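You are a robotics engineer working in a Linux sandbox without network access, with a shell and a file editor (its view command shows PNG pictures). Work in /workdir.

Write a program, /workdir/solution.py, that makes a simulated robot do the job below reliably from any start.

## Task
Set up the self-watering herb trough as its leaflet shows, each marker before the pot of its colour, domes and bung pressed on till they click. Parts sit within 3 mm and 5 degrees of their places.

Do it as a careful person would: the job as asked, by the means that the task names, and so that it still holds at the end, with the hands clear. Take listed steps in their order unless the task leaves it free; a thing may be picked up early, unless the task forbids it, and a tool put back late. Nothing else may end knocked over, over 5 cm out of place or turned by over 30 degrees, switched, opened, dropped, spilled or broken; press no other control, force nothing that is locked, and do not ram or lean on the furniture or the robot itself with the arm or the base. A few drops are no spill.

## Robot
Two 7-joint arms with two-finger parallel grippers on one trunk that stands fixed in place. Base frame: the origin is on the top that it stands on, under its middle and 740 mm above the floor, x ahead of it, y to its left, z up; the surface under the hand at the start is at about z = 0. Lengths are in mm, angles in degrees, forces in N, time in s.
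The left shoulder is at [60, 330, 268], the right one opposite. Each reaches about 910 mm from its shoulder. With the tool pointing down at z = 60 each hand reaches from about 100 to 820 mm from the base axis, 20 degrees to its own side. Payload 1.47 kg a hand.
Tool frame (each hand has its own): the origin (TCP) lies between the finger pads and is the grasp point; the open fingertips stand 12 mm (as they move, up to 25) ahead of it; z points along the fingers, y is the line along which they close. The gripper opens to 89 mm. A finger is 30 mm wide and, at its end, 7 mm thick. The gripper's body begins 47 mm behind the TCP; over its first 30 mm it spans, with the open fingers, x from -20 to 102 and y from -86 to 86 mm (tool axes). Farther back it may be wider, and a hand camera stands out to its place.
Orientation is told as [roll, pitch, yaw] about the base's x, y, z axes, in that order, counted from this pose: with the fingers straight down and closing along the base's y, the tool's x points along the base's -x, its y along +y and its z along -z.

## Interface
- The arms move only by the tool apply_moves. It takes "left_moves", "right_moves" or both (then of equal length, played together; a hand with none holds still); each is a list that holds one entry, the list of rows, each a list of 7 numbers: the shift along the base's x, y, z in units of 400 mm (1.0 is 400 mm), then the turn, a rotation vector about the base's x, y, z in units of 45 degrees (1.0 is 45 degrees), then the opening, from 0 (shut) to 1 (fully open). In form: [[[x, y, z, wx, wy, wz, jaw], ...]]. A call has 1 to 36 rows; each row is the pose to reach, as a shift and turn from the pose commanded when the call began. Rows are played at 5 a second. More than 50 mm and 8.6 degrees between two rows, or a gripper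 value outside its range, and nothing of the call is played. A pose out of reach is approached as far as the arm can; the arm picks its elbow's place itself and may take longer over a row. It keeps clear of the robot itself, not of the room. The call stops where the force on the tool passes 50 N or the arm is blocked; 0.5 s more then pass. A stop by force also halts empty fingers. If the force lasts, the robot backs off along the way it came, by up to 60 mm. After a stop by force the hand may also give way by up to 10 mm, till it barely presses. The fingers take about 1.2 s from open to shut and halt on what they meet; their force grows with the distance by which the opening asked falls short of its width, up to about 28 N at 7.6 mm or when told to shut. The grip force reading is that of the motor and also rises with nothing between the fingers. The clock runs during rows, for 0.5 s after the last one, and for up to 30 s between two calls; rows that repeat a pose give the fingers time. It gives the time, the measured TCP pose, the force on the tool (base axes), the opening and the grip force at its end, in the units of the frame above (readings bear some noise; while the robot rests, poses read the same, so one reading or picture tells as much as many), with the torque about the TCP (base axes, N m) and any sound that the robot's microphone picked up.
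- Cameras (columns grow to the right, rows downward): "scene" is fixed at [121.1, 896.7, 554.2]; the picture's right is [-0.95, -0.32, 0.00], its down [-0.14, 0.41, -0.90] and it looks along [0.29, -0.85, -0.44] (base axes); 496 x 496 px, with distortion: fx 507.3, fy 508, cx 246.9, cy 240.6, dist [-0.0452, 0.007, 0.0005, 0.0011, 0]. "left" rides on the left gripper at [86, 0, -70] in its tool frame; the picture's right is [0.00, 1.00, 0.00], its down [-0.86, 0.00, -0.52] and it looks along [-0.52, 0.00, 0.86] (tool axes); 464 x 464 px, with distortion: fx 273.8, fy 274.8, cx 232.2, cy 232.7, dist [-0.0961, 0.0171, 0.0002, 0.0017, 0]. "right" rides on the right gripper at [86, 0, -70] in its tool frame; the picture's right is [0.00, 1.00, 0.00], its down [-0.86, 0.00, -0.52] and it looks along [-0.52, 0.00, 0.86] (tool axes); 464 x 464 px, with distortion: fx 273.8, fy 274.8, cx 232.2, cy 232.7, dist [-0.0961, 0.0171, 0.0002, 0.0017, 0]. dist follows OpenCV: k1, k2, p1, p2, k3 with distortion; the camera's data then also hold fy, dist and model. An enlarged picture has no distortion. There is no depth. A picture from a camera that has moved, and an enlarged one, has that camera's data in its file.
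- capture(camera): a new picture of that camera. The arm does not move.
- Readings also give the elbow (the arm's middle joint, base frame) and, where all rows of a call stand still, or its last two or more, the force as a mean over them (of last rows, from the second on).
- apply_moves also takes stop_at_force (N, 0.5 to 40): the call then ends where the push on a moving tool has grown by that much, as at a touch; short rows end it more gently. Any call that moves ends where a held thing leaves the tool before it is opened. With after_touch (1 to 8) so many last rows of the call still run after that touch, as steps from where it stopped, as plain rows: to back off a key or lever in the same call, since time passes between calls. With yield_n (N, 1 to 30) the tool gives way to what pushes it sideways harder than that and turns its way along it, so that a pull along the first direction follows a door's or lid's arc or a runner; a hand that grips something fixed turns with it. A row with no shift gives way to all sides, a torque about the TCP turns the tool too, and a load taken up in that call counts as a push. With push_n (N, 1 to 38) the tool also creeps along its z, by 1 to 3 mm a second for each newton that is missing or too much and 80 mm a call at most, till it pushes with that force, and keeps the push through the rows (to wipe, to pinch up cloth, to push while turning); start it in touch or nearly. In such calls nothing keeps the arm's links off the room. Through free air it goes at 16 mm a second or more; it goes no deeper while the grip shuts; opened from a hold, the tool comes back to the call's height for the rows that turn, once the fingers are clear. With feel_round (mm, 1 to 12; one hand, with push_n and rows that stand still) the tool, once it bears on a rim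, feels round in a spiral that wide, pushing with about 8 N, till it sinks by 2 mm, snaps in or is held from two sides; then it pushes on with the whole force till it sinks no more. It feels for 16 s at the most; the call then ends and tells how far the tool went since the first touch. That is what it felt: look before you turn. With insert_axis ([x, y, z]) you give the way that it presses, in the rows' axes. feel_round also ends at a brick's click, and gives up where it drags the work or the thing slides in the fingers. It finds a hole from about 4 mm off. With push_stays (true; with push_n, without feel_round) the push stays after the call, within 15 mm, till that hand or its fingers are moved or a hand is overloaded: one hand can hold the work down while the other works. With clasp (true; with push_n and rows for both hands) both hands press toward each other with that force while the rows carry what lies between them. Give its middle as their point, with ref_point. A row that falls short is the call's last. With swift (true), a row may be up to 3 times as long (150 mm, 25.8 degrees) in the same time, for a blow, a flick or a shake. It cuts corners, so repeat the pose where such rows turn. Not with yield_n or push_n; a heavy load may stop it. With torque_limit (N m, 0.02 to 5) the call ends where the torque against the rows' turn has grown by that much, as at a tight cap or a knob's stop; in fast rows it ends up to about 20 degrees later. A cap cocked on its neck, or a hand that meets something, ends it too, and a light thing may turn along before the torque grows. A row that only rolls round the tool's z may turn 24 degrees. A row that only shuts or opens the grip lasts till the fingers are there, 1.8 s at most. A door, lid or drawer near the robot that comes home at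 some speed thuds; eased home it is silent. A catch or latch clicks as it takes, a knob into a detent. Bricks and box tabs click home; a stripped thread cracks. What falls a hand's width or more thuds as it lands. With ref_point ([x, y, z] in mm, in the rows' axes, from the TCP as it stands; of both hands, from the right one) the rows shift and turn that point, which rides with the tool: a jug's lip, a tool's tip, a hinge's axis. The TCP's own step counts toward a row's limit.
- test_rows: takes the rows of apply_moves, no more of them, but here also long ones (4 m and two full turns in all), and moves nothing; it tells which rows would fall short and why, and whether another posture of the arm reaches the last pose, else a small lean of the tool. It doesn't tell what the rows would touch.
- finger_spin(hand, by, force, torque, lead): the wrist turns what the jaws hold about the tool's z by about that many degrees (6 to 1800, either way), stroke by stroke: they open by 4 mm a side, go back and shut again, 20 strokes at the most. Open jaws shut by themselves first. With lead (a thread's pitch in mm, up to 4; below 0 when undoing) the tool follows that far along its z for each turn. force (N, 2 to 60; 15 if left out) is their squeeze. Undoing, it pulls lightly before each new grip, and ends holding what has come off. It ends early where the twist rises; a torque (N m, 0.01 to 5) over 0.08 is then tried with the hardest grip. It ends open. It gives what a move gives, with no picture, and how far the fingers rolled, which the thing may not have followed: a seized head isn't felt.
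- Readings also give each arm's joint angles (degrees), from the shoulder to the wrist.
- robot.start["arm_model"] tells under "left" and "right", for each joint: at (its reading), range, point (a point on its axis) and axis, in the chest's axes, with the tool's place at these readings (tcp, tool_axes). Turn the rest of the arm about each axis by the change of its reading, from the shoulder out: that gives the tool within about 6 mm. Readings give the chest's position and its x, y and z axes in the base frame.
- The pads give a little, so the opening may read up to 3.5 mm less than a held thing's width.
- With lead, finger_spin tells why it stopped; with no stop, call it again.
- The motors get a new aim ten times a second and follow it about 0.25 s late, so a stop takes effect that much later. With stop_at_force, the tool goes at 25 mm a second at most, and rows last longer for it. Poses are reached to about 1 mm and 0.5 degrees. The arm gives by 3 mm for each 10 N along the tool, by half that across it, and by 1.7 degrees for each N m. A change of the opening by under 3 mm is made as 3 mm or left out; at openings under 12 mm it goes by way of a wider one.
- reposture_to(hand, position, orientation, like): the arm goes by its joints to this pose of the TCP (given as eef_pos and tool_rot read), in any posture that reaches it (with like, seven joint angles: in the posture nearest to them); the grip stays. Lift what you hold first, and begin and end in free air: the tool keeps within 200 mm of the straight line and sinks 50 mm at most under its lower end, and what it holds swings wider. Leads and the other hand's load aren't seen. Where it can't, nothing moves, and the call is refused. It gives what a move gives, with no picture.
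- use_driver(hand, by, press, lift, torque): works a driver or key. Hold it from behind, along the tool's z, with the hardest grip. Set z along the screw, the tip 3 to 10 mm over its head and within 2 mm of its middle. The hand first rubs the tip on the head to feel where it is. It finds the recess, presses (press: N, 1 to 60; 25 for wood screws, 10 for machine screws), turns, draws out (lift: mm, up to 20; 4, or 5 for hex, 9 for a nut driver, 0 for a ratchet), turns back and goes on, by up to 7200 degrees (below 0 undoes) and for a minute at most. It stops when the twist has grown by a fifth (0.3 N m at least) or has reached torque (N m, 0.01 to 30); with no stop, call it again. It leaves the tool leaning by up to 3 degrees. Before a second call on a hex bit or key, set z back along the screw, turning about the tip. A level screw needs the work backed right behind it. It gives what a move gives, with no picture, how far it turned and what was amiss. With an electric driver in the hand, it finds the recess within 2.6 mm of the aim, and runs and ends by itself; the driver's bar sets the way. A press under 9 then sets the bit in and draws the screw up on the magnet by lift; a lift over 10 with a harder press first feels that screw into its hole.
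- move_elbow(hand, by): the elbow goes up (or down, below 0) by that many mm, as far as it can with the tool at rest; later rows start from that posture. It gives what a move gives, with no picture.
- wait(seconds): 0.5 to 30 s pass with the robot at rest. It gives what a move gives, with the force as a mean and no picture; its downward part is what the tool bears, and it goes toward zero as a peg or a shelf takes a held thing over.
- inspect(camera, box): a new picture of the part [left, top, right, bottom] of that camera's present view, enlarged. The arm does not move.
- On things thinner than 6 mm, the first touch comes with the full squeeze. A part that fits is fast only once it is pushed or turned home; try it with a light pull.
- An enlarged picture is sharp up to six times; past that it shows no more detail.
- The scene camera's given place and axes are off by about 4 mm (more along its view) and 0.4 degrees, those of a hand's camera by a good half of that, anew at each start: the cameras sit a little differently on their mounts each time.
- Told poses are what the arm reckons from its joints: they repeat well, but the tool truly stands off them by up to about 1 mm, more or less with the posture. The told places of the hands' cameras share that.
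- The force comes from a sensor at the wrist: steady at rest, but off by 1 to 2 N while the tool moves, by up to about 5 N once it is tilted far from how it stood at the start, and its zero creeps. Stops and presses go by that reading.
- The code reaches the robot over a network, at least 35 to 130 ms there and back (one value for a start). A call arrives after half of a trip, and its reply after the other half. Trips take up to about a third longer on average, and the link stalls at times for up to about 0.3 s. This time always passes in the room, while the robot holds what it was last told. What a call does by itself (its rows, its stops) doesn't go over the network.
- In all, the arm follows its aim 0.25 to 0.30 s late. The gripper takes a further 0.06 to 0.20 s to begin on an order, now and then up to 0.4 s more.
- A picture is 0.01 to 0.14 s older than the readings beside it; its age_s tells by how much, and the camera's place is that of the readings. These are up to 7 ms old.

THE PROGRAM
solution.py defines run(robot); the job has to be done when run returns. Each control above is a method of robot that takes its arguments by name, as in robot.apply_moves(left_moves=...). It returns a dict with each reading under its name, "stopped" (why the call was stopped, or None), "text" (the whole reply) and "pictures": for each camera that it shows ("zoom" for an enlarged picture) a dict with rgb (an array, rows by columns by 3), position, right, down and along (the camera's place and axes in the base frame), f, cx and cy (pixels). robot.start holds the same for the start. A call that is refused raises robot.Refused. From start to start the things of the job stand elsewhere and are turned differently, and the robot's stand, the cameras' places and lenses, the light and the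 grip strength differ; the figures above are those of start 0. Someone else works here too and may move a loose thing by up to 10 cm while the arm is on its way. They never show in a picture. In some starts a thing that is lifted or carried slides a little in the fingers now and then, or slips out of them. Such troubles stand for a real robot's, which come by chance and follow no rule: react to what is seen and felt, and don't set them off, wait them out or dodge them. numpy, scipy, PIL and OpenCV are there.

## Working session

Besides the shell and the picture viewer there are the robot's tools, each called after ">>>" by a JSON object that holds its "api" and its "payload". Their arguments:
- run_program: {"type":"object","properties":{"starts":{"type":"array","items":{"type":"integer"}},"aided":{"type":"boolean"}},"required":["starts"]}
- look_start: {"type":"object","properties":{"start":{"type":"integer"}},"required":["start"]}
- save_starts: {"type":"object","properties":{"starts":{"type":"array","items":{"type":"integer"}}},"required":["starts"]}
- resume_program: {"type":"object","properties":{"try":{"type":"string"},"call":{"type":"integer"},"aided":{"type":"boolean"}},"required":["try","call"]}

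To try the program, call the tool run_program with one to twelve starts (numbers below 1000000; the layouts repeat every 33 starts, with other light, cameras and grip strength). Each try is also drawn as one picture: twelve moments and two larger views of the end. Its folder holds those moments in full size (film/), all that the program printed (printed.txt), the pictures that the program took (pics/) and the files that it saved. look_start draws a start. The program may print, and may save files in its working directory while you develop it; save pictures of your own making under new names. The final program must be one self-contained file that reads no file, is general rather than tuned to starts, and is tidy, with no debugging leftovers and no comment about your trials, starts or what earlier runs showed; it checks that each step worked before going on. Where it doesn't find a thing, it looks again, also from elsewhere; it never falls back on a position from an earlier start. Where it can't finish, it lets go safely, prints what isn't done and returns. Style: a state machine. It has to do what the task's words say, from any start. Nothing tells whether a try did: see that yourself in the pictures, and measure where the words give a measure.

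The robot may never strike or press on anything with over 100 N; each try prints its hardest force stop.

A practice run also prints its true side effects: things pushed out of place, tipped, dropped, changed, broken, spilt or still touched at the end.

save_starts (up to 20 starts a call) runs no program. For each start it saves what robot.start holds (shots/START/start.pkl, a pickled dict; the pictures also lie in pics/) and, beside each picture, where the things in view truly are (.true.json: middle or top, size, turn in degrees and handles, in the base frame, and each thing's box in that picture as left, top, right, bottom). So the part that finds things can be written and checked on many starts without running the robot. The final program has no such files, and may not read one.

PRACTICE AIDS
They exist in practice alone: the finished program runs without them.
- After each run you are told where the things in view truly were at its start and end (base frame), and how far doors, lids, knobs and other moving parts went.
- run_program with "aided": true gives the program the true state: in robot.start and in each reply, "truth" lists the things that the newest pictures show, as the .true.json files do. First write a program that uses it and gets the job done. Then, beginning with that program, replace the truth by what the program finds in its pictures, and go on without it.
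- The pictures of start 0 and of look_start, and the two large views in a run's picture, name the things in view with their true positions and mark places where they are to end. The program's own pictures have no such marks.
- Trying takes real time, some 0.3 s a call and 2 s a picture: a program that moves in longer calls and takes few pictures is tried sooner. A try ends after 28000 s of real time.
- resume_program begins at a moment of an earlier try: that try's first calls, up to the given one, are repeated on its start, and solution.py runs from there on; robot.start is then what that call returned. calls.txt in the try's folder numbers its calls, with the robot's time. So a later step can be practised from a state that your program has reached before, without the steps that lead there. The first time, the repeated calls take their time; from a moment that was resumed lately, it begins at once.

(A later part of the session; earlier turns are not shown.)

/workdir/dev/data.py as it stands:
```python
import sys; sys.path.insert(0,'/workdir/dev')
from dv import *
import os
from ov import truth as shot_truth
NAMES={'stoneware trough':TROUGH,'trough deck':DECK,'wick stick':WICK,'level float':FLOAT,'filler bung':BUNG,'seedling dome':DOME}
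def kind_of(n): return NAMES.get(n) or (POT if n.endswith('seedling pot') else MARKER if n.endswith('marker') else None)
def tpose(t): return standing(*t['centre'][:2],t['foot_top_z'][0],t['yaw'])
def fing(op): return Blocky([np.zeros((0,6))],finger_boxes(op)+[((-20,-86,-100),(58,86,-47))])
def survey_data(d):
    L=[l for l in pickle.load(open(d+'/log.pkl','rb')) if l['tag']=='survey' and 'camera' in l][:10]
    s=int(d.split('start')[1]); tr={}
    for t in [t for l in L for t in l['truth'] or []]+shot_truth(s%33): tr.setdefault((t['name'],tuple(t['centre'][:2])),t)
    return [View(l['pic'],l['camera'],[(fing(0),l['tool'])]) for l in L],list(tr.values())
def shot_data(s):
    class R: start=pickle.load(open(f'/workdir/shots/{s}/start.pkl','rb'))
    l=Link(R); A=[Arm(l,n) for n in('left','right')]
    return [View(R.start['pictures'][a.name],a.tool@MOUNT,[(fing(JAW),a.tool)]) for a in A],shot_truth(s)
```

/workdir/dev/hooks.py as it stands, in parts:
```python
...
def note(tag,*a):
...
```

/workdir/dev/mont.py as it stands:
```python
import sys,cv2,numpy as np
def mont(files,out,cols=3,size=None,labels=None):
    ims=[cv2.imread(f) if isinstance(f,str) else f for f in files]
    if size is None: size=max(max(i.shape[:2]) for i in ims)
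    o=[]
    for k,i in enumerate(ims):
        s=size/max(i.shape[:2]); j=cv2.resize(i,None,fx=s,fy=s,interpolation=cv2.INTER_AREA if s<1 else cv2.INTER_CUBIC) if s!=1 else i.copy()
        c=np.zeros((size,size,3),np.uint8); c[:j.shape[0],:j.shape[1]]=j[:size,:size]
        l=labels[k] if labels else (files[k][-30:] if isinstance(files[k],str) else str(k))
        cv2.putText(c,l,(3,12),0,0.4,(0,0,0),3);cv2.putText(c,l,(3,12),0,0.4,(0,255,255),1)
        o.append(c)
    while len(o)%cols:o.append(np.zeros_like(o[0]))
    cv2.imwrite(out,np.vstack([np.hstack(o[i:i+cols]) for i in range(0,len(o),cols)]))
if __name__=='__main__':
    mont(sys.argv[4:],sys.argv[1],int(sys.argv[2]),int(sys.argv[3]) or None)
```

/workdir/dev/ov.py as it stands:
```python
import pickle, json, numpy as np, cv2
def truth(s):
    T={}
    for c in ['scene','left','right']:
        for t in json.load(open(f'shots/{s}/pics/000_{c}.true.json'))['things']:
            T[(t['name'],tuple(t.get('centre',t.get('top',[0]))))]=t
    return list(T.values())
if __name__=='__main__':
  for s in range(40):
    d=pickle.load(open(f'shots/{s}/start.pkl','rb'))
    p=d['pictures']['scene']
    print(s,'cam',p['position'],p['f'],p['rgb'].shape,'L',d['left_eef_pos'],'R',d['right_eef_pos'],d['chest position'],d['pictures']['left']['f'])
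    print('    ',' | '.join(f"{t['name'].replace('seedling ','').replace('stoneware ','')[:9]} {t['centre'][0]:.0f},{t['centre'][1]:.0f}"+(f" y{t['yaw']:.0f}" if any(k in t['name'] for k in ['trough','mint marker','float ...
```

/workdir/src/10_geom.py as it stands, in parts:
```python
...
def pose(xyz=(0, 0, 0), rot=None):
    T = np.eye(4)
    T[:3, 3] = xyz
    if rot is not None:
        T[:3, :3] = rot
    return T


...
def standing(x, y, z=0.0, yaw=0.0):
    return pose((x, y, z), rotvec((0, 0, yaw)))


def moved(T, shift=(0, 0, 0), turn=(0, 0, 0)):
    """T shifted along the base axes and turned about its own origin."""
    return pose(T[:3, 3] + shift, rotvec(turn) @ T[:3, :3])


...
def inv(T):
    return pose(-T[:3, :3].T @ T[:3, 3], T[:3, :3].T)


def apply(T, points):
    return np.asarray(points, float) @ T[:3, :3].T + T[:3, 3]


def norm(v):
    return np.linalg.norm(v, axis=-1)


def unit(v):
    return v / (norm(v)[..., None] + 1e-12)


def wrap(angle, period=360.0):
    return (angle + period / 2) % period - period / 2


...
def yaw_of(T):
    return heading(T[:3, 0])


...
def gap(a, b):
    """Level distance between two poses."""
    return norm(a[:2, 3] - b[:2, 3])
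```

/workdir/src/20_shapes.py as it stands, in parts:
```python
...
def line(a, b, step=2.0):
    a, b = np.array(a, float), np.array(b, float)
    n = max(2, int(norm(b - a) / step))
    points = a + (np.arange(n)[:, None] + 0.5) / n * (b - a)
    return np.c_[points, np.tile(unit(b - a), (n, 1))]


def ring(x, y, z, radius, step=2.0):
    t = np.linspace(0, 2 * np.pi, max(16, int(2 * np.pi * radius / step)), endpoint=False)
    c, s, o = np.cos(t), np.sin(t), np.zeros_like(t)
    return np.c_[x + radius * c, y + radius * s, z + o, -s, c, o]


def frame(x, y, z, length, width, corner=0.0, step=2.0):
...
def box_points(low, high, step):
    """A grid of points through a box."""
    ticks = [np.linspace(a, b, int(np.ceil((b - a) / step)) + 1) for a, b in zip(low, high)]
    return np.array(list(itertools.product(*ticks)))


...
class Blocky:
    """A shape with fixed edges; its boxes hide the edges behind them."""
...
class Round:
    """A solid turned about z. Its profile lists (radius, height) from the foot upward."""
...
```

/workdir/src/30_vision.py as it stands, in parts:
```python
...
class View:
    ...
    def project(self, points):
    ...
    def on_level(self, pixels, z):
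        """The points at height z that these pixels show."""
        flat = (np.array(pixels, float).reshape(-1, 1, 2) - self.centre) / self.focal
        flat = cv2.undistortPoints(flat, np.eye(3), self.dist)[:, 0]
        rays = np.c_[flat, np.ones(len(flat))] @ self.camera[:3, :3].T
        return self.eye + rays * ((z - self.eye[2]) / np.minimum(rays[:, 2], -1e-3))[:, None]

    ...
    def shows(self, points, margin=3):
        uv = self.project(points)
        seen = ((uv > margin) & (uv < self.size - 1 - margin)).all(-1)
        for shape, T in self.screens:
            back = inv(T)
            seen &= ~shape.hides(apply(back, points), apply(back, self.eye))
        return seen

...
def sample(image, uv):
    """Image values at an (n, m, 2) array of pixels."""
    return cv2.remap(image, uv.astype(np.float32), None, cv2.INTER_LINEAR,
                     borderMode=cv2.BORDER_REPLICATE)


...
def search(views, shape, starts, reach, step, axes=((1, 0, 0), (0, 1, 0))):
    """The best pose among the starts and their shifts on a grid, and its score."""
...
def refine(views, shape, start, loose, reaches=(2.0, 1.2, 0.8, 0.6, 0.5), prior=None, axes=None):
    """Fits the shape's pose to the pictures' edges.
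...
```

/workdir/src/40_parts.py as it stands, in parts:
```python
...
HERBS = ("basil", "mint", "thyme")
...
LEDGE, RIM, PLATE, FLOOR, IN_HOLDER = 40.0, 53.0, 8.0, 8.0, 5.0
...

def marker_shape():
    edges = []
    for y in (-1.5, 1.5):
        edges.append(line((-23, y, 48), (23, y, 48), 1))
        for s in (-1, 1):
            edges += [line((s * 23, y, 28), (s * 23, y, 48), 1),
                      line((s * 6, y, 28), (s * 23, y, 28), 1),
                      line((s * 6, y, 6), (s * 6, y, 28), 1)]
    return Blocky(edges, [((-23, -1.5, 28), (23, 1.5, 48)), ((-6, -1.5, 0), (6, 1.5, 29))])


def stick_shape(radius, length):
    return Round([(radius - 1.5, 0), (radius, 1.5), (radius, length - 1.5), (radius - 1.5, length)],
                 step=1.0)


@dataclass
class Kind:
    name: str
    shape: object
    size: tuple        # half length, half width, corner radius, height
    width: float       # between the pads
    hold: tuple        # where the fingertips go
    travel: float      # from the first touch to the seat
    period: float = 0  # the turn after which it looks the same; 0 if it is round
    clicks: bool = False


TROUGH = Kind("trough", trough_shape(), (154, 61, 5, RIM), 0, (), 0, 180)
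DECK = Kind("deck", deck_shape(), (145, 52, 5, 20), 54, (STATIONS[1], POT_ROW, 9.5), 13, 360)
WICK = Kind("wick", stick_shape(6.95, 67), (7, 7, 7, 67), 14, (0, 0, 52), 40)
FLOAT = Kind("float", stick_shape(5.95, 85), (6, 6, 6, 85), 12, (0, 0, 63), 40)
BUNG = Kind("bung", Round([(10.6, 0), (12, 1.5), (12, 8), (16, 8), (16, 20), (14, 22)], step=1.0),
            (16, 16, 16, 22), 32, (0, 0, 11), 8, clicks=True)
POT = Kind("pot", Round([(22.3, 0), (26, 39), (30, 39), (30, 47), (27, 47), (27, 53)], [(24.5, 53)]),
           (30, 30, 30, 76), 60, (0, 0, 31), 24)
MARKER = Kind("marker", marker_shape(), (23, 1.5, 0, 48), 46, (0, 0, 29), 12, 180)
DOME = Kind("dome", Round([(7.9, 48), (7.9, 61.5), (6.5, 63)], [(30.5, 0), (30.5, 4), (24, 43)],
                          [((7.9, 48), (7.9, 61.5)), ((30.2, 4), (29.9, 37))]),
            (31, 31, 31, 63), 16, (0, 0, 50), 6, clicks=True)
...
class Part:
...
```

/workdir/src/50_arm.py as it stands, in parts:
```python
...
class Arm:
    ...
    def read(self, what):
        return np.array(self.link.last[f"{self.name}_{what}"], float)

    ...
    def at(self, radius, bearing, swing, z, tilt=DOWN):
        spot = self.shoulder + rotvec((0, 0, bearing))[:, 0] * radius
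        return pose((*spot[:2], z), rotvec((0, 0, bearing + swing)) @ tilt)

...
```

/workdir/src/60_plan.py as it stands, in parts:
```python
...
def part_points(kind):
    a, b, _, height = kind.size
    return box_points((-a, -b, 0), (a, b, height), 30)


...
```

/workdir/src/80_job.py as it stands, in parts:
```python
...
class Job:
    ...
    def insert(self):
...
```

```bash
cd /workdir && python - <<'E'
import re
s=open('src/40_parts.py').read()
a=s.index('def marker_shape'); b=s.index('@dataclass\nclass Kind')
s=s[:a]+'''def marker_shape():
    edges = []
    for y in (-1.5, 1.5):
        edges += [line((-22, y, 48), (22, y, 48), 1), line((-4, y, 0), (4, y, 0), 1)]
        for s in (-1, 1):
            edges += [line((s * 23, y, 27), (s * 23, y, 47), 1),
                      line((s * 7, y, 26), (s * 22, y, 26), 1),
                      line((s * 6.05, y, 2), (s * 6.05, y, 26), 1)]
    return Blocky(edges, [((-23, -1.5, 26), (23, 1.5, 48)), ((-6, -1.5, 0), (6, 1.5, 27))])


def stick_shape(radius, chamfer, length):
    return Round([(radius - chamfer, 0), (radius, chamfer), (radius, length - chamfer),
                  (radius - chamfer, length)], step=1.0)


def on_leaflet(x, z):
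    return x, -96.5 + 0.51 * z, z


def leaflet_shape():
    corners = [on_leaflet(x, z) for x, z in ((-210, 265), (-210, 2), (210, 2), (210, 265))]
    return Blocky([line(a, b, 6) for a, b in zip(corners, corners[1:])])


'''+s[b:]
s=s.replace("stick_shape(6.95, 67)","stick_shape(7.0, 2.0, 67)").replace("stick_shape(5.95, 85)","stick_shape(5.95, 1.5, 85)")
s=s.replace('''TROUGH = Kind(''','''LEAFLET = Kind("leaflet", leaflet_shape(), (210, 97, 0, 265), 0, (), 0, 360)
TROUGH = Kind(''')
open('src/40_parts.py','w').write(s)
E
cat > src/70_find.py <<'E'
# ---------------------------------------------------------------- finding things on the table

TABLE = ((-60, -820), (760, 820))
TONE_AXES = np.array([[1 / 3, 1 / 3, 1 / 3], [1, -1, 0], [0.5, 0.5, -1]], np.float32)

# Log colours against the table's wood (lightness, red over green, yellow over blue), and spreads.
TONES = {
    "trough": ((-0.05, -0.26, -0.48), (0.6, 0.11, 0.13)),
    "deck": ((0.1, -0.17, -0.37), (0.5, 0.07, 0.09)),
    "leaflet": ((0.25, -0.12, -0.23), (0.5, 0.07, 0.10)),
    "wick": ((0.6, -0.15, -0.30), (0.3, 0.12, 0.18)),
    "float": ((-0.35, 0.8, 0.3), (0.6, 0.45, 0.35)),
    "bung": ((-0.8, -0.16, -0.35), (0.35, 0.11, 0.15)),
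    "dome": ((-0.15, -0.56, -0.19), (0.45, 0.25, 0.16)),
    "basil": ((-0.3, 0.42, 0.42), (0.6, 0.27, 0.30)),
    "mint": ((-0.3, -0.75, -0.55), (0.6, 0.45, 0.28)),
    "thyme": ((-0.15, 0.03, 0.75), (0.6, 0.14, 0.50)),
}


def circle(radius, z):
    return ring(0, 0, z, radius, 4)[:, :3]


def border(length, width, z):
    return frame(0, 0, z, length, width, 0, 8)[:, :3]


def stripe(xs, z):
    return [on_leaflet(x, z) for x in xs]


# Points of each kind that show its colour, and points round it that don't.
PATTERNS = {
    "trough": (border(298, 112, RIM), border(330, 144, RIM)),
    "deck": (border(274, 88, PLATE), border(310, 124, PLATE)),
    "leaflet": (sum((stripe(range(-195, 196, 15), z) for z in (20, 70, 120)), []),
                stripe(range(-195, 196, 30), -20)
                + sum((stripe((-255, -240, -225, 225, 240, 255), z) for z in (20, 70, 120)), [])),
    "wick": (np.vstack([circle(2, 70), circle(2, 47)]), circle(17, 70)),
    "float": (np.vstack([circle(2, 87), circle(2, 70), circle(2, 47)]), circle(17, 87)),
    "bung": (circle(9, 20), circle(24, 20)),
    "dome": (circle(3, 58), circle(17, 58)),
    "pot": (circle(27.5, 47), np.vstack([circle(12, 47), circle(44, 47)])),
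    "marker": (line((-21, 0, 47), (21, 0, 47))[:, :3], border(72, 44, 47)),
}


class Chart:
    """The colours that several views show on level planes over the table."""

    def __init__(self, views):
        self.views, self.planes = views, {}
        self.tones = [self.tones_of(view) for view in views]
        self.clear = [self.clear_of(view) for view in views]

    @staticmethod
    def tones_of(view):
        tones = np.log(view.rgb.astype(np.float32) + 5) @ TONE_AXES.T
        spots = box_points((60, -620, 0), (600, 620, 0), 12)
        seen = sample(tones, view.project(spots[view.shows(spots)])[None])[0]
        warmth = seen[:, 1] + seen[:, 2]
        wood = np.abs(warmth - np.percentile(warmth, 75)) < 0.07
        return tones - np.median(seen[wood], 0)

    @staticmethod
    def clear_of(view):
        """Where the hand doesn't hide the table."""
        pixels = np.dstack(np.meshgrid(*(np.arange(1.5, n, 4) for n in view.size)))
        clear = view.shows(view.on_level(pixels, 0), 1).reshape(pixels.shape[:2])
        clear = cv2.erode(clear.astype(np.float32), np.ones((3, 3)), borderValue=0)
        return cv2.resize(clear, tuple(view.size.tolist()))

    def plane(self, z, cell):
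        """For each view the tones of the plane's cells, and how much they count."""
        if (z, cell) not in self.planes:
            x, y = np.meshgrid(*(np.arange(a, b, cell) for a, b in zip(*TABLE)), indexing="ij")
            points, layers = np.dstack([x, y, np.full(x.shape, z)]), []
            for view, tones, clear in zip(self.views, self.tones, self.clear):
                uv = view.project(points)
                steep = unit(view.eye - points)[..., 2]
                inside = ((uv > 0) & (uv < view.size - 1)).all(-1)
                weight = sample(clear, uv) * inside * np.maximum(steep - 0.55, 0)
                layers.append((sample(tones, uv).astype(np.float16), weight.astype(np.float16)))
            self.planes[z, cell] = layers
        return self.planes[z, cell]

    def evidence(self, tone, z, cell):
        middle, spread = np.array(TONES[tone], np.float32)
        total, count = np.float32(0), np.float32(0.06)
        for tones, weight in self.plane(z, cell):
            off = (((tones - middle) / spread) ** 2).sum(-1)
            total, count = total + weight / (1 + off ** 3), count + weight.astype(np.float32)
        return total / count

    def candidates(self, kind, tone, count):
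        """The poses in which the kind's pattern matches best, with their scores."""
        inside, outside = (np.array(points, float) for points in PATTERNS[kind.name])
        points = np.vstack([inside, outside])
        weights = np.r_[np.full(len(inside), 1 / len(inside)), np.full(len(outside), -1 / len(outside))]
        cell, turn = (6, 3) if kind.size[0] > 100 else (3, 12)
        half = int(norm(points[:, :2]).max() / cell) + 1
        levels = {z: self.evidence(tone, z, cell) for z in set(points[:, 2])}
        yaws, scores = np.arange(0, kind.period or 1, turn), []
        for yaw in yaws:
            i, j = (apply(standing(0, 0, 0, yaw), points)[:, :2].T / cell).round().astype(int) + half
            score = 0
            for z, evidence in levels.items():
                kernel = np.zeros((2 * half + 1,) * 2, np.float32)
                np.add.at(kernel, (i, j), weights * (points[:, 2] == z))
                score = score + cv2.filter2D(evidence, -1, kernel, borderType=cv2.BORDER_CONSTANT)
            scores.append(score)
        best, which = np.max(scores, 0), np.argmax(scores, 0)
        peaks = np.argwhere((best >= cv2.dilate(best, np.ones((11, 11)))) & (best > 0.1))
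        peaks = sorted(map(tuple, peaks), key=lambda peak: -best[peak])[:count]
        foot = IN_HOLDER if kind in (WICK, FLOAT, MARKER) else 0
        return [(standing(*(TABLE[0] + cell * np.array(p)), foot, yaws[which[p]]), best[p]) for p in peaks]

    def confirm(self, kind, T):
        """Fits the kind's outline near the pose; returns the pose and how well the edges agree."""
        body = apply(T, part_points(kind))
        worth = [v.shows(body).mean() * (unit(v.eye - T[:3, 3])[2] - 0.5) for v in self.views]
        views = [self.views[k] for k in np.argsort(worth)[::-1][:4] if worth[k] > 0.4 * max(worth)]
        if not views:
            return T, 0.0
        turns = (0, 180) if kind is DECK else (0,)
        turns = [t + d for t in turns for d in ((-2, 0, 2) if kind.period else (0,))]
        big = kind.size[0] > 100
        T, _ = search(views, kind.shape, [moved(T, turn=(0, 0, t)) for t in turns],
                      15 if big else 4, 3 if big else 2)
        T, _ = refine(views, kind.shape, T, (4, 4, 0, 0, 0, 4 if kind.period else 0), (4, 3, 2))
        return search(views, kind.shape, [T], 0, 2)

    def find(self, kind, herb, count, taken):
        """Up to count things of the kind that keep clear of those already found."""
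        ranked = []
        for T, colour in self.candidates(kind, herb or kind.name, count + 5):
            if not any(overlap(Part(kind, T), other) for other in taken):
                T, edges = self.confirm(kind, T)
                note("candidate", kind, herb, T, colour, edges)
                if edges > 0.2:
                    ranked.append((colour * edges, Part(kind, T, herb)))
        found = []
        for _, part in sorted(ranked, key=lambda entry: -entry[0]):
            if not any(overlap(part, other) for other in found):
                found.append(part)
        return found[:count]


def overlap(a, b):
    """Whether the middle of one thing lies on the other."""
    return any((np.abs(apply(inv(p.pose), q.pose[:3, 3])[:2]) < np.array(p.kind.size[:2]) + 6).all()
               for p, q in ((a, b), (b, a)))


E
cat > dev/findtest.py <<'E'
import sys,time; sys.path.insert(0,'/workdir/dev')
import dv
from data import *
C=[]
dv.note=lambda tag,kind,herb,T,c,e: C.append((kind,herb,T,c,e))
ORDER=[(TROUGH,'',1),(DECK,'',1),(LEAFLET,'',1)]+[(POT,h,1) for h in HERBS]+[(DOME,'',3),(FLOAT,'',1),(BUNG,'',1)]+[(MARKER,h,1) for h in HERBS]+[(WICK,'',3)]
ST={}
for a in sys.argv[1:]:
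    V,tr=survey_data(a) if '/' in a else shot_data(int(a))
    t0=time.time(); ch=Chart(V); taken=[]; out=[]
    for kind,herb,n in ORDER:
        C.clear(); f=ch.find(kind,herb,n,taken); taken+=f
        tt=[tpose(t) for t in tr if (kind_of(t['name']) is kind or kind is LEAFLET and 'leaflet' in t['name']) and herb in t['name']]
        st=ST.setdefault(kind.name+' '+herb,([],[],[]))
        for _,_,T,c,e in C:
            if not tt: continue
            d=min(gap(T,t) for t in tt)
            if d<8: st[0].append((c,e)); st[2].append(d)
            elif d>20 and len(tt)>=n: st[1].append((c*e,c,e,a[-7:],T[:2,3].round()))
        if kind is LEAFLET and not tt: out.append(f"leaflet? {[(p.pose[:2,3].round(),round(yaw_of(p.pose))) for p in f]} {np.array([c[3:] for c in C[:2]]).ravel()}"); continue
        for t in tt:
            m=[p for p in f if gap(p.pose,t)<8 and (not kind.period or abs(wrap(yaw_of(p.pose)-yaw_of(t),kind.period))<8)]
            if not m: out.append(f"MISS {herb} {kind.name} {t[:2,3]} {yaw_of(t):.0f} got {[(p.pose[:2,3].round(),round(yaw_of(p.pose))) for p in f]}")
    print(a[-12:],round(time.time()-t0,1),len(taken),*out,flush=True)
for k,(g,b,d) in ST.items():
    if g: print(f"{k:13s} true colour {np.min(g,0)[0]:.2f}/{np.median(g,0)[0]:.2f} edges {np.min(g,0)[1]:.2f}/{np.median(g,0)[1]:.2f} prod {np.prod(g,1).min():.2f} err {np.median(d):.1f}/{max(d):.1f} | false",*[f"{x[1]:.2f}x{x[2]:.2f}@{x[3]}{x[4]}" for x in sorted(b,key=lambda x:-x[0])[:2]])
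E
python dev/findtest.py runs/014* runs/012_start0
```

```text
/014_start34 7.8 17 MISS  leaflet [646.  75.] -90 got [(array([  37., -575.]), -90)] MISS  wick [205. 381.] -110 got [(array([188., 334.]), 0), (array([221., 428.]), 0), (array([  59., -264.]), 0)]
/014_start35 7.8 17 leaflet? [(array([595., -77.]), -90)] [ 0.74 -0.01  0.59  0.46] MISS  wick [318. 267.] -63 got [(array([295., 311.]), 0), (array([  85., -394.]), 0), (array([ 90., 395.]), 0)] MISS  wick [341. 222.] -63 got [(array([295., 311.]), 0), (array([  85., -394.]), 0), (array([ 90., 395.]), 0)]
/014_start37 7.4 17 leaflet? [(array([ 651., -212.]), -90)] [ 0.72  0.72  0.71 -0.06] MISS  wick [216. 140.] -61 got [(array([264.,  52.]), 0), (array([ 57., 264.]), 0), (array([647., 558.]), 0)] MISS  wick [240.  96.] -61 got [(array([264.,  52.]), 0), (array([ 57., 264.]), 0), (array([647., 558.]), 0)]
/014_start38 7.9 17 MISS  leaflet [646. -75.] -90 got [(array([  44., -579.]), -90)] MISS  wick [347. 226.] -87 got [(array([344., 275.]), 0), (array([ 55., 265.]), 0), (array([ 83., 393.]), 0)] MISS  wick [350. 176.] -87 got [(array([344., 275.]), 0), (array([ 55., 265.]), 0), (array([ 83., 393.]), 0)]
/014_start39 6.6 17 leaflet? [(array([ 592., -208.]), -92)] [ 0.74 -0.06  0.65  0.53] MISS  wick [169. 198.] -74 got [(array([ 62., 262.]), 0), (array([ 81., 392.]), 0), (array([  89., -393.]), 0)] MISS  wick [183. 150.] -74 got [(array([ 62., 262.]), 0), (array([ 81., 392.]), 0), (array([  89., -393.]), 0)] MISS  wick [197. 102.] -74 got [(array([ 62., 262.]), 0), (array([ 81., 392.]), 0), (array([  89., -393.]), 0)]
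/014_start40 6.7 17 leaflet? [(array([598.,   5.]), -89)] [ 0.75 -0.03  0.54  0.23] MISS  wick [196. 426.] -69 got [(array([  83., -393.]), 0), (array([632., 711.]), 0), (array([  63., -260.]), 0)] MISS  wick [214. 380.] -69 got [(array([  83., -393.]), 0), (array([632., 711.]), 0), (array([  63., -260.]), 0)] MISS  wick [232. 333.] -69 got [(array([  83., -393.]), 0), (array([632., 711.]), 0), (array([  63., -260.]), 0)]
s/012_start0 5.1 15 leaflet? [(array([644.,  24.]), -90)] [ 0.64  0.13  0.63 -0.04] MISS  wick [181. 304.] -82 got [(array([193., 203.]), 0)] MISS  wick [188. 254.] -82 got [(array([193., 203.]), 0)]
trough        true colour 0.67/0.73 edges 0.79/0.81 prod 0.55 err 0.7/1.5 | false 0.35x0.46@_start0[368.  25.] 0.28x0.49@start40[190.  26.]
deck          true colour 0.90/0.93 edges 0.76/0.81 prod 0.69 err 1.0/2.4 | false 0.27x0.13@start35[300.  23.] 0.24x0.14@_start0[522. 116.]
leaflet       true colour 0.51/0.52 edges 0.75/0.77 prod 0.38 err 2.9/3.6 | false 0.70x0.75@start34[  37. -575.] 0.73x0.66@start34[ 43. 586.]
pot basil     true colour 0.51/0.56 edges 0.62/0.66 prod 0.34 err 0.8/1.9 | false 0.18x0.22@_start0[ 176. -352.] 0.18x0.15@start37[ 278. -638.]
pot mint      true colour 0.44/0.60 edges 0.68/0.73 prod 0.30 err 0.9/2.2 | false 0.17x0.16@_start0[ 189. -187.] 0.15x0.14@start40[ 235. -230.]
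pot thyme     true colour 0.51/0.53 edges 0.60/0.70 prod 0.33 err 0.9/1.7 | false 0.14x0.13@_start0[ 209. -274.] 0.20x0.09@start39[ 181. -475.]
dome          true colour 0.78/0.89 edges 0.30/0.39 prod 0.26 err 0.9/2.6 | false 0.20x0.13@_start0[ 604. -628.] 0.26x0.09@start40[ 648. -605.]
float         true colour 0.58/0.68 edges 0.50/0.62 prod 0.33 err 1.0/1.7 | false 0.20x0.19@start34[635. 110.] 0.14x0.25@start34[ 280. -323.]
bung          true colour 0.93/0.96 edges 0.74/0.80 prod 0.68 err 0.5/1.4 | false 0.46x0.35@start34[570.  37.] 0.33x0.39@start34[576. -11.]
marker basil  true colour 0.71/0.78 edges 0.43/0.51 prod 0.34 err 0.7/2.4 | false 0.20x0.13@start38[578. -40.] 0.19x0.05@start34[ 689. -139.]
marker mint   true colour 0.37/0.71 edges 0.38/0.44 prod 0.14 err 1.0/2.5 | false 0.32x0.17@start38[570. -57.]
marker thyme  true colour 0.58/0.78 edges 0.28/0.44 prod 0.16 err 0.9/2.3 | false 0.43x0.20@start34[ 297. -803.] 0.23x0.26@start38[569. -87.]
wick          true colour 0.52/0.60 edges 0.36/0.50 prod 0.19 err 0.6/2.8 | false 0.72x0.43@start37[ 57. 264.] 0.72x0.40@start35[  85. -394.]
```

```bash
cd /workdir && python - <<'E'
s=open('src/70_find.py').read()
s=s.replace('''TONES = {
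''','''TONES = {
    "wood": ((0.0, 0.0, 0.0), (0.7, 0.07, 0.11)),
''')
s=s.replace('''    def __init__(self, views):
        self.views, self.planes = views, {}
        self.tones = [self.tones_of(view) for view in views]
        self.clear = [self.clear_of(view) for view in views]
''','''    def __init__(self, views, feet):
        self.views, self.planes = views, {}
        self.tones = [self.tones_of(view) for view in views]
        self.clear = [self.clear_of(view) for view in views]
        self.table = self.table_top(feet)
''')
s=s.replace('''    def plane(self, z, cell):''','''    def table_top(self, feet):
        """A mask of the table: all within the largest stretch of wood but the robot's feet."""
        wood = cv2.erode((self.evidence("wood", 0, 6) > 0.4).astype(np.uint8), np.ones((2, 2)))
        outlines, _ = cv2.findContours(wood, cv2.RETR_EXTERNAL, cv2.CHAIN_APPROX_SIMPLE)
        top = np.zeros(wood.shape, np.float32)
        cv2.fillConvexPoly(top, cv2.convexHull(max(outlines, key=cv2.contourArea)), 1)
        for foot in feet:
            cv2.circle(top, ((foot - TABLE[0]) / 6).round().astype(int)[::-1].tolist(), 13, 0, -1)
        return top

    def plane(self, z, cell):''')
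s=s.replace('''        levels = {z: self.evidence(tone, z, cell) for z in set(points[:, 2])}
''','''        levels = {z: self.evidence(tone, z, cell) for z in set(points[:, 2])}
        table = cv2.resize(self.table, levels[points[0, 2]].shape[::-1])
''')
s=s.replace("cv2.filter2D(evidence, -1,","cv2.filter2D(evidence * table, -1,")
open('src/70_find.py','w').write(s)
s=open('dev/findtest.py').read()
s=s.replace("Chart(V)","Chart(V,np.array([(60,330),(60,-330),(0,0)]))").replace("{np.array([c[3:] for c in C[:2]]).ravel()}","{np.array(sorted([c[3:] for c in C],key=lambda x:-x[0]*x[1])[:2]).ravel()}")
open('dev/findtest.py','w').write(s)
E
python dev/findtest.py runs/014* runs/012_start0
```

```text
/014_start34 5.3 17 MISS  leaflet [646.  75.] -90 got [(array([ 42., 568.]), -90)]
/014_start35 5.3 17 leaflet? [(array([595., -77.]), -90)] [0.56 0.74 0.46 0.5 ]
/014_start37 5.0 17 leaflet? [(array([ 651., -212.]), -90)] [0.62 0.94 0.71 0.73]
/014_start38 5.0 17
/014_start39 5.2 15 leaflet? [(array([ 592., -208.]), -92)] [0.58 0.83 0.47 0.3 ] MISS  wick [169. 198.] -74 got [(array([183., 149.]), 0)] MISS  wick [197. 102.] -74 got [(array([183., 149.]), 0)]
/014_start40 5.4 17 leaflet? [(array([598.,   5.]), -89)] [0.5  0.74 0.51 0.46]
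s/012_start0 4.8 15 leaflet? [(array([644.,  24.]), -90)] [0.47 0.74 0.36 0.53] MISS  wick [181. 304.] -82 got [(array([193., 203.]), 0)] MISS  wick [188. 254.] -82 got [(array([193., 203.]), 0)]
trough        true colour 0.67/0.73 edges 0.79/0.81 prod 0.55 err 0.7/1.5 | false 0.35x0.46@_start0[368.  25.] 0.28x0.49@start40[190.  26.]
deck          true colour 0.90/0.93 edges 0.76/0.81 prod 0.69 err 1.0/2.4 | false 0.29x0.12@_start0[555. 134.] 0.27x0.13@start35[300.  23.]
leaflet       true colour 0.51/0.52 edges 0.75/0.77 prod 0.38 err 2.9/3.6 | false 0.58x0.70@start34[ 42. 568.] 0.52x0.71@start38[  44. -577.]
pot basil     true colour 0.51/0.56 edges 0.62/0.66 prod 0.34 err 0.8/1.9 | false 0.18x0.22@_start0[ 176. -352.] 0.18x0.15@start37[ 278. -638.]
pot mint      true colour 0.44/0.60 edges 0.68/0.73 prod 0.30 err 0.9/2.2 | false 0.17x0.16@_start0[ 189. -187.] 0.15x0.14@start40[ 235. -230.]
pot thyme     true colour 0.51/0.53 edges 0.60/0.70 prod 0.33 err 0.9/1.7 | false 0.14x0.13@_start0[ 209. -274.] 0.20x0.09@start39[ 181. -475.]
dome          true colour 0.78/0.89 edges 0.30/0.39 prod 0.26 err 0.9/2.6 | false 0.11x0.15@start35[ 271. -338.] 0.11x0.15@start39[ 223. -375.]
float         true colour 0.58/0.68 edges 0.50/0.62 prod 0.33 err 1.0/1.7 | false 0.20x0.19@start34[635. 110.] 0.14x0.25@start34[ 280. -323.]
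bung          true colour 0.93/0.96 edges 0.74/0.80 prod 0.68 err 0.5/1.4 | false 0.46x0.35@start34[570.  37.] 0.33x0.39@start34[576. -11.]
marker basil  true colour 0.71/0.78 edges 0.43/0.51 prod 0.34 err 0.7/2.4 | false 0.19x0.05@start34[ 689. -139.]
marker mint   true colour 0.37/0.71 edges 0.38/0.44 prod 0.14 err 1.0/2.5 | false
marker thyme  true colour 0.58/0.78 edges 0.28/0.44 prod 0.16 err 0.9/2.3 | false 0.19x0.10@start34[653. -78.] 0.20x0.06@start34[643. -94.]
wick          true colour 0.42/0.54 edges 0.36/0.51 prod 0.19 err 0.7/2.8 | false 0.59x0.20@start34[718. 158.] 0.50x0.16@start34[691. 201.]
```

```bash
cd /workdir && cat > /tmp/a.py <<'E'
import sys; sys.path.insert(0,'/workdir/dev')
from data import *
V,tr=survey_data('runs/014_start39')
ch=Chart(V,np.array([(60,330),(60,-330),(0,0)]))
ims=[np.ascontiguousarray(v.rgb[:,:,::-1]) for v in V[1:5]]
for z in (70,47):
    e=ch.evidence('wick',z,3); ims.append(cv2.cvtColor((e[::-1,::-1][100:,100:400]*255).astype(np.uint8),cv2.COLOR_GRAY2BGR))
mont(ims,'/tmp/m.png',3,464)
print([(T[:2,3],round(float(s),2)) for T,s in ch.candidates(WICK,'wick',20)])
E
python /tmp/a.py
```

```text
[(array([ 345., -505.]), 0.61), (array([ 411., -676.]), 0.6), (array([582.,  -4.]), 0.6), (array([ 681., -355.]), 0.58), (array([ 693., -145.]), 0.57), (array([183., 152.]), 0.54), (array([ 687., -310.]), 0.54), (array([ 78., 251.]), 0.54), (array([195., 101.]), 0.54), (array([ 681., -334.]), 0.54), (array([609., -40.]), 0.54), (array([ 630., -166.]), 0.52), (array([ 687., -238.]), 0.51), (array([633., -73.]), 0.51), (array([ 663., -415.]), 0.49), (array([171., 197.]), 0.47), (array([ 591., -118.]), 0.47), (array([ 342., -478.]), 0.47), (array([ 633., -415.]), 0.46), (array([543., -76.]), 0.45)]
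```

View /tmp/m.png

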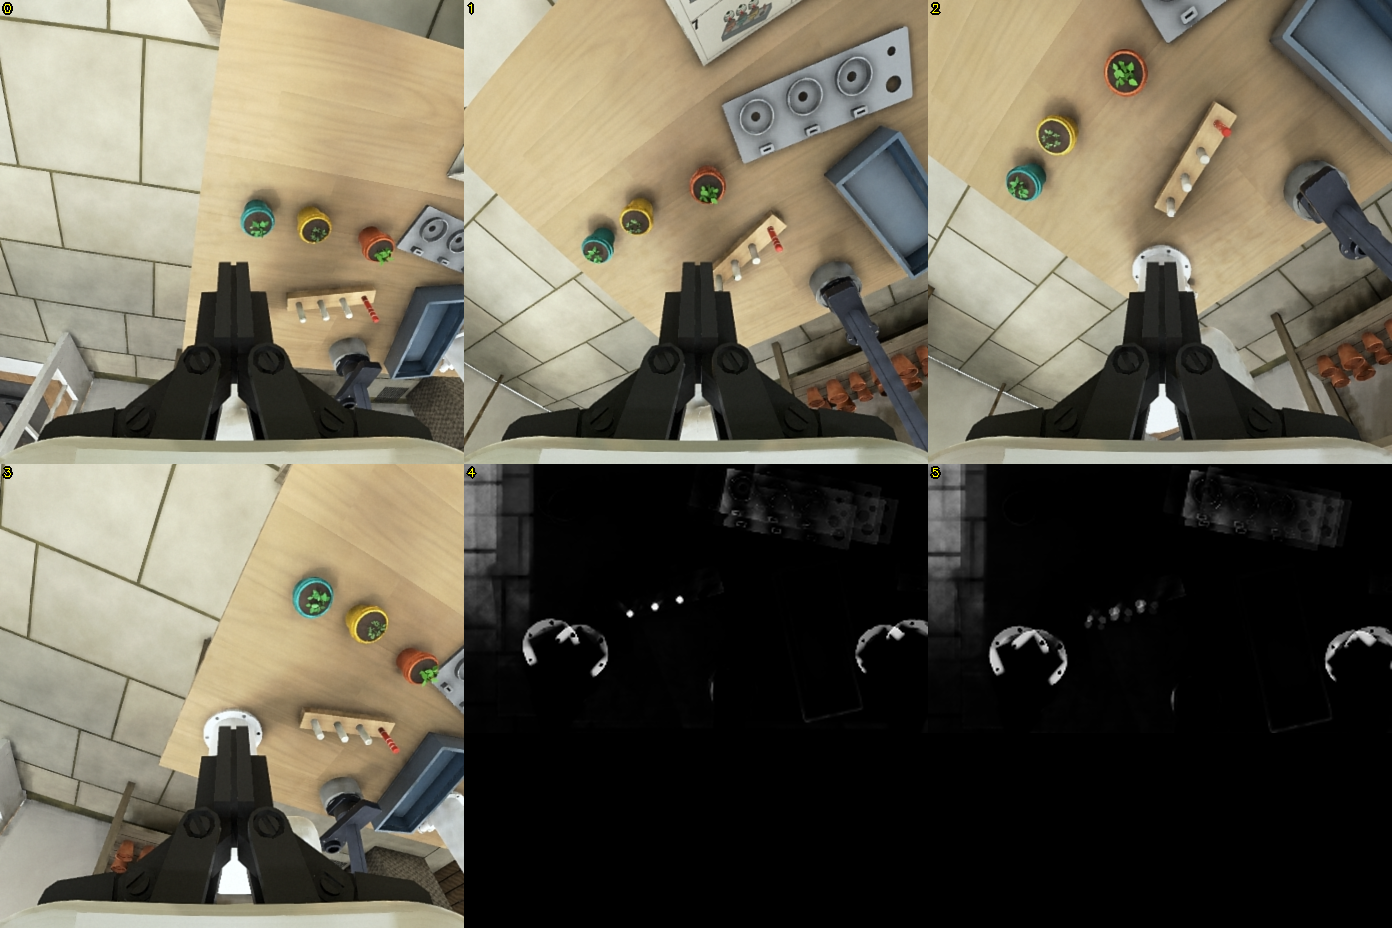

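```bash
cd /workdir && python - <<'E'
s=open('src/70_find.py').read()
s=s.replace('"wick": ((0.6, -0.15, -0.30), (0.3, 0.12, 0.18))','"wick": ((0.55, -0.15, -0.30), (0.35, 0.12, 0.18))')
s=s.replace('"wick": (np.vstack([circle(2, 70), circle(2, 47)]), circle(17, 70))','"wick": (circle(2.5, 70), circle(17, 70))')
s=s.replace('def candidates(self, kind, tone, count):','def candidates(self, kind, tone):')
s=s.replace("key=lambda peak: -best[peak])[:count]","key=lambda peak: -best[peak])")
s=s.replace('''        for T, colour in self.candidates(kind, herb or kind.name, count + 5):
            if not any(overlap(Part(kind, T), other) for other in taken):
                T, edges = self.confirm(kind, T)
                note("candidate", kind, herb, T, colour, edges)
                if edges > 0.2:
                    ranked.append((colour * edges, Part(kind, T, herb)))
''','''        free = ((T, colour) for T, colour in self.candidates(kind, herb or kind.name)
                if not any(overlap(Part(kind, T), other) for other in taken)
                and (kind is not LEAFLET or T[:2, 1] @ unit(T[:2, 3]) > 0.5))
        for T, colour in itertools.islice(free, count + 5):
            T, edges = self.confirm(kind, T)
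            note("candidate", kind, herb, T, colour, edges)
            if edges > 0.15 and colour * edges > 0.07:
                ranked.append((colour * edges, Part(kind, T, herb)))
''')
s=s.replace("np.array(p.kind.size[:2]) + 6)","np.array(p.kind.size[:2]) + 8)")
open('src/70_find.py','w').write(s)
E
python dev/findtest.py runs/014* runs/012_start0
```

```text
/014_start34 5.7 17
/014_start35 5.4 17 leaflet? [(array([595., -77.]), -90)] [0.56 0.74 0.46 0.5 ]
/014_start37 5.0 17 leaflet? [(array([ 651., -212.]), -90)] [0.62 0.94 0.18 0.12]
/014_start38 5.1 17
/014_start39 5.2 17 leaflet? [(array([ 592., -208.]), -92)] [0.58 0.83 0.24 0.08]
/014_start40 5.5 17 leaflet? [(array([598.,   5.]), -89)] [0.5  0.74 0.51 0.46]
s/012_start0 4.4 16 leaflet? [(array([644.,  24.]), -90)] [0.47 0.74 0.36 0.53] MISS  wick [181. 304.] -82 got [(array([193., 203.]), 0), (array([189., 253.]), 0)]
trough        true colour 0.67/0.73 edges 0.79/0.81 prod 0.55 err 0.7/1.5 | false 0.35x0.46@_start0[368.  25.] 0.28x0.49@start40[190.  26.]
deck          true colour 0.90/0.93 edges 0.76/0.81 prod 0.69 err 1.0/2.4 | false 0.29x0.12@_start0[555. 134.] 0.27x0.13@start35[300.  23.]
leaflet       true colour 0.51/0.52 edges 0.75/0.77 prod 0.38 err 2.9/3.6 | false 0.47x0.49@start34[644. 166.] 0.39x0.49@start38[644.  -0.]
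pot basil     true colour 0.51/0.56 edges 0.62/0.66 prod 0.34 err 0.8/1.9 | false 0.18x0.22@_start0[ 176. -352.] 0.18x0.15@start37[ 278. -638.]
pot mint      true colour 0.44/0.60 edges 0.68/0.73 prod 0.30 err 0.9/2.2 | false 0.17x0.16@_start0[ 189. -187.] 0.15x0.14@start40[ 235. -230.]
pot thyme     true colour 0.51/0.53 edges 0.60/0.70 prod 0.33 err 0.9/1.7 | false 0.14x0.13@_start0[ 209. -274.] 0.20x0.09@start39[ 181. -475.]
dome          true colour 0.78/0.89 edges 0.30/0.39 prod 0.26 err 0.9/2.6 | false 0.11x0.15@start35[ 271. -338.] 0.11x0.15@start39[ 223. -375.]
float         true colour 0.58/0.68 edges 0.50/0.62 prod 0.33 err 1.0/1.7 | false 0.14x0.25@start34[ 280. -323.] 0.16x0.14@start40[ 235. -392.]
bung          true colour 0.93/0.96 edges 0.74/0.80 prod 0.68 err 0.5/1.4 | false 0.21x0.20@_start0[131. 475.] 0.12x0.15@_start0[210. 395.]
marker basil  true colour 0.71/0.78 edges 0.43/0.51 prod 0.34 err 0.7/2.4 | false
marker mint   true colour 0.37/0.71 edges 0.38/0.44 prod 0.14 err 1.0/2.5 | false
marker thyme  true colour 0.58/0.78 edges 0.28/0.44 prod 0.16 err 0.9/2.3 | false
wick          true colour 0.69/0.90 edges 0.36/0.51 prod 0.25 err 0.7/2.8 | false 0.72x0.18@start37[ 137. -316.] 0.74x0.17@start39[136. 319.]
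```

```bash
cd /workdir && sed -i 's/\[::-1\].tolist(), 13, 0, -1)/[::-1].tolist(), 15, 0, -1)/' src/70_find.py; head -c 1500 runs/013_start0/printed.txt; echo; grep -h -m3 -i "short\|reach" runs/0{05,06,07,09,10,11}*/printed.txt | cut -c1-400 | head -20; grep -h "feel_round" runs/012_start0/printed.txt | cut -c150-700; grep -h -m1 "stopped in" runs/012_start0/printed.txt | cut -c120-500; ls dev; grep -n "test_rows" -r dev src | head
```

```text
right (400, 45, 400)
   -5 [180, 150, 210, 160]
   -45 [180, 180, 190, 190]
   -80 [170, 170, 190, 190]
right (430, 85, 450)
   -5 [180, 180, 250, 200]
   -45 [160, 160, 180, 180]
   -80 [-130, -130, 140, 140]
right (520, 55, 450)
   -5 [180, 180, 240, 190]
   -45 [180, 180, 190, 180]
   -80 [140, 150, 170, 170]
left (400, 45, 400)
   -5 [180, 150, 210, 160]
   -45 [180, 180, 190, 190]
   -80 [180, 170, 190, 190]
left (430, 85, 450)
   -5 [180, 180, 250, 200]
   -45 [160, 160, 180, 180]
   -80 [-130, -130, 140, 140]
left (520, 55, 450)
   -5 [180, 180, 240, 190]
   -45 [180, 180, 190, 180]
   -80 [140, 150, 170, 170]

 right 29.2 [345.9, -251.0, 247.9] [0.2, 0.2, 92.8] F [-0.1, 0.3, 0.4] M [-0.04, -0.01, 0.01] op 88.8 0.0 ['right hand out of reach, approached as far as the arm can: row 1 (row 1: joint 2, 7 at its end (1 is at the shoulder); short by 8.0 mm and 5.0 degrees)']
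 left 43.5 [296.3, 294.8, 246.5] [-0.1, 0.0, -92.4] F [0.0, 0.3, 0.4] M [-0.04, -0.01, -0.02] op 88.8 0.0 ['left hand out of reach, approached as far as the arm can: row 1 (row 1: joint 2, 7 at its end (1 is at the shoulder); short by 11.0 mm and 4.0 degrees)']
test [180, -330, 40] [0, 0, 180] right hand would fall short: row 1 (row 1: joint 4 at its end (1 is at the shoulder); short by 55.0 mm and 0.0 degrees; no clear posture reaches the last pose from here; it does with the tool turned by [-11.0, 11.0, 0.0] degrees about the base axes)
test [210, -330, 40] [0, 0, 180] right hand would fall short: row 1 (row 1: joint 2, 4 at its end (1 is at the shoulder); short by 24.0 mm and 0.0 degrees; another posture of the arm reaches the last pose)
test [240, -330, 40] [0, 0, 180] every row is in reach
- right hand would fall short: row  (row : the arm would meet the robot's body; short by . mm and . degrees; no clear posture reaches the last pose from here; it does with the tool turned by [-., -., .] degrees about the base axes)
- right hand would fall short: row  (row : the arm would meet the robot's body; short by . mm and . degrees; another posture of the arm reaches the last pose)
- right hand would fall short: row  (row : the arm would meet the robot's body; short by . mm and . degrees; no clear posture reaches the last pose from here; it does with the tool turned by [., -., -.] degrees about the base axes)
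     r 86.0 n44  err [ -0.9   -0.2  157.31] [ 0.  -0.   0.4] F [-0.2  0.3 -0.3] M [-0.04 -0.03  0.  ] op 30.0 0.0 right hand out of reach, approached as far as the arm can: row 5 (row 5: the arm would meet the other arm; short by 31.0 mm and 0.0 degrees)
     r 86.9 n6  err [  0.99   0.25 202.5 ] [0.   0.   0.39] F [-0.2  0.1 -0.1] M [-0.02 -0.04  0.  ] op 30.0 0.1 right hand out of reach, approached as far as the arm can: row 1 (row 1: the arm would meet the other arm; short by 34.0 mm and 0.0 degrees)
     r 87.7 n6 {'stop_at_force': 8} err [  0.99   0.25 222.5 ] [0.   0.   0.39] F [-0.3  0.2 -0.2] M [-0.04 -0.05  0.  ] op 30.0 0.0 right hand out of reach, approached as far as the arm can: row 1 (row 1: the arm would meet the other arm; short by 37.0 mm and 0.0 degrees)
.  ] op 32.0 25.8 the right tool went since the first touch: [-1.9, 0.2, -6.3] stopped in row 3 (right hand): it sank and bears again, or is held from two sides; the commanded pose is now the measured one
.02 -0.04] op 46.0 26.7 the right tool went since the first touch: [3.6, -2.1, -12.3] stopped in row 3 (right hand): it sank and bears again, or is held from two sides; the commanded pose is now the measured one
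 op 52.0 27.9 stopped in row 11 (left hand): the force on the tool changed by as much as was asked; the commanded pose now lies on the row's line, as far along as the tool got
build.sh
d1.py
d2.py
d3.py
d4.py
data.py
dv.py
findtest.py
fit0.py
fitdeck.py
hooks.py
kin.py
leaf.py
lib0.py
mont.py
mounts.pkl
ov.py
plantest.py
survey_only.pygrep: runs/009*/printed.txt: No such file or directory
```

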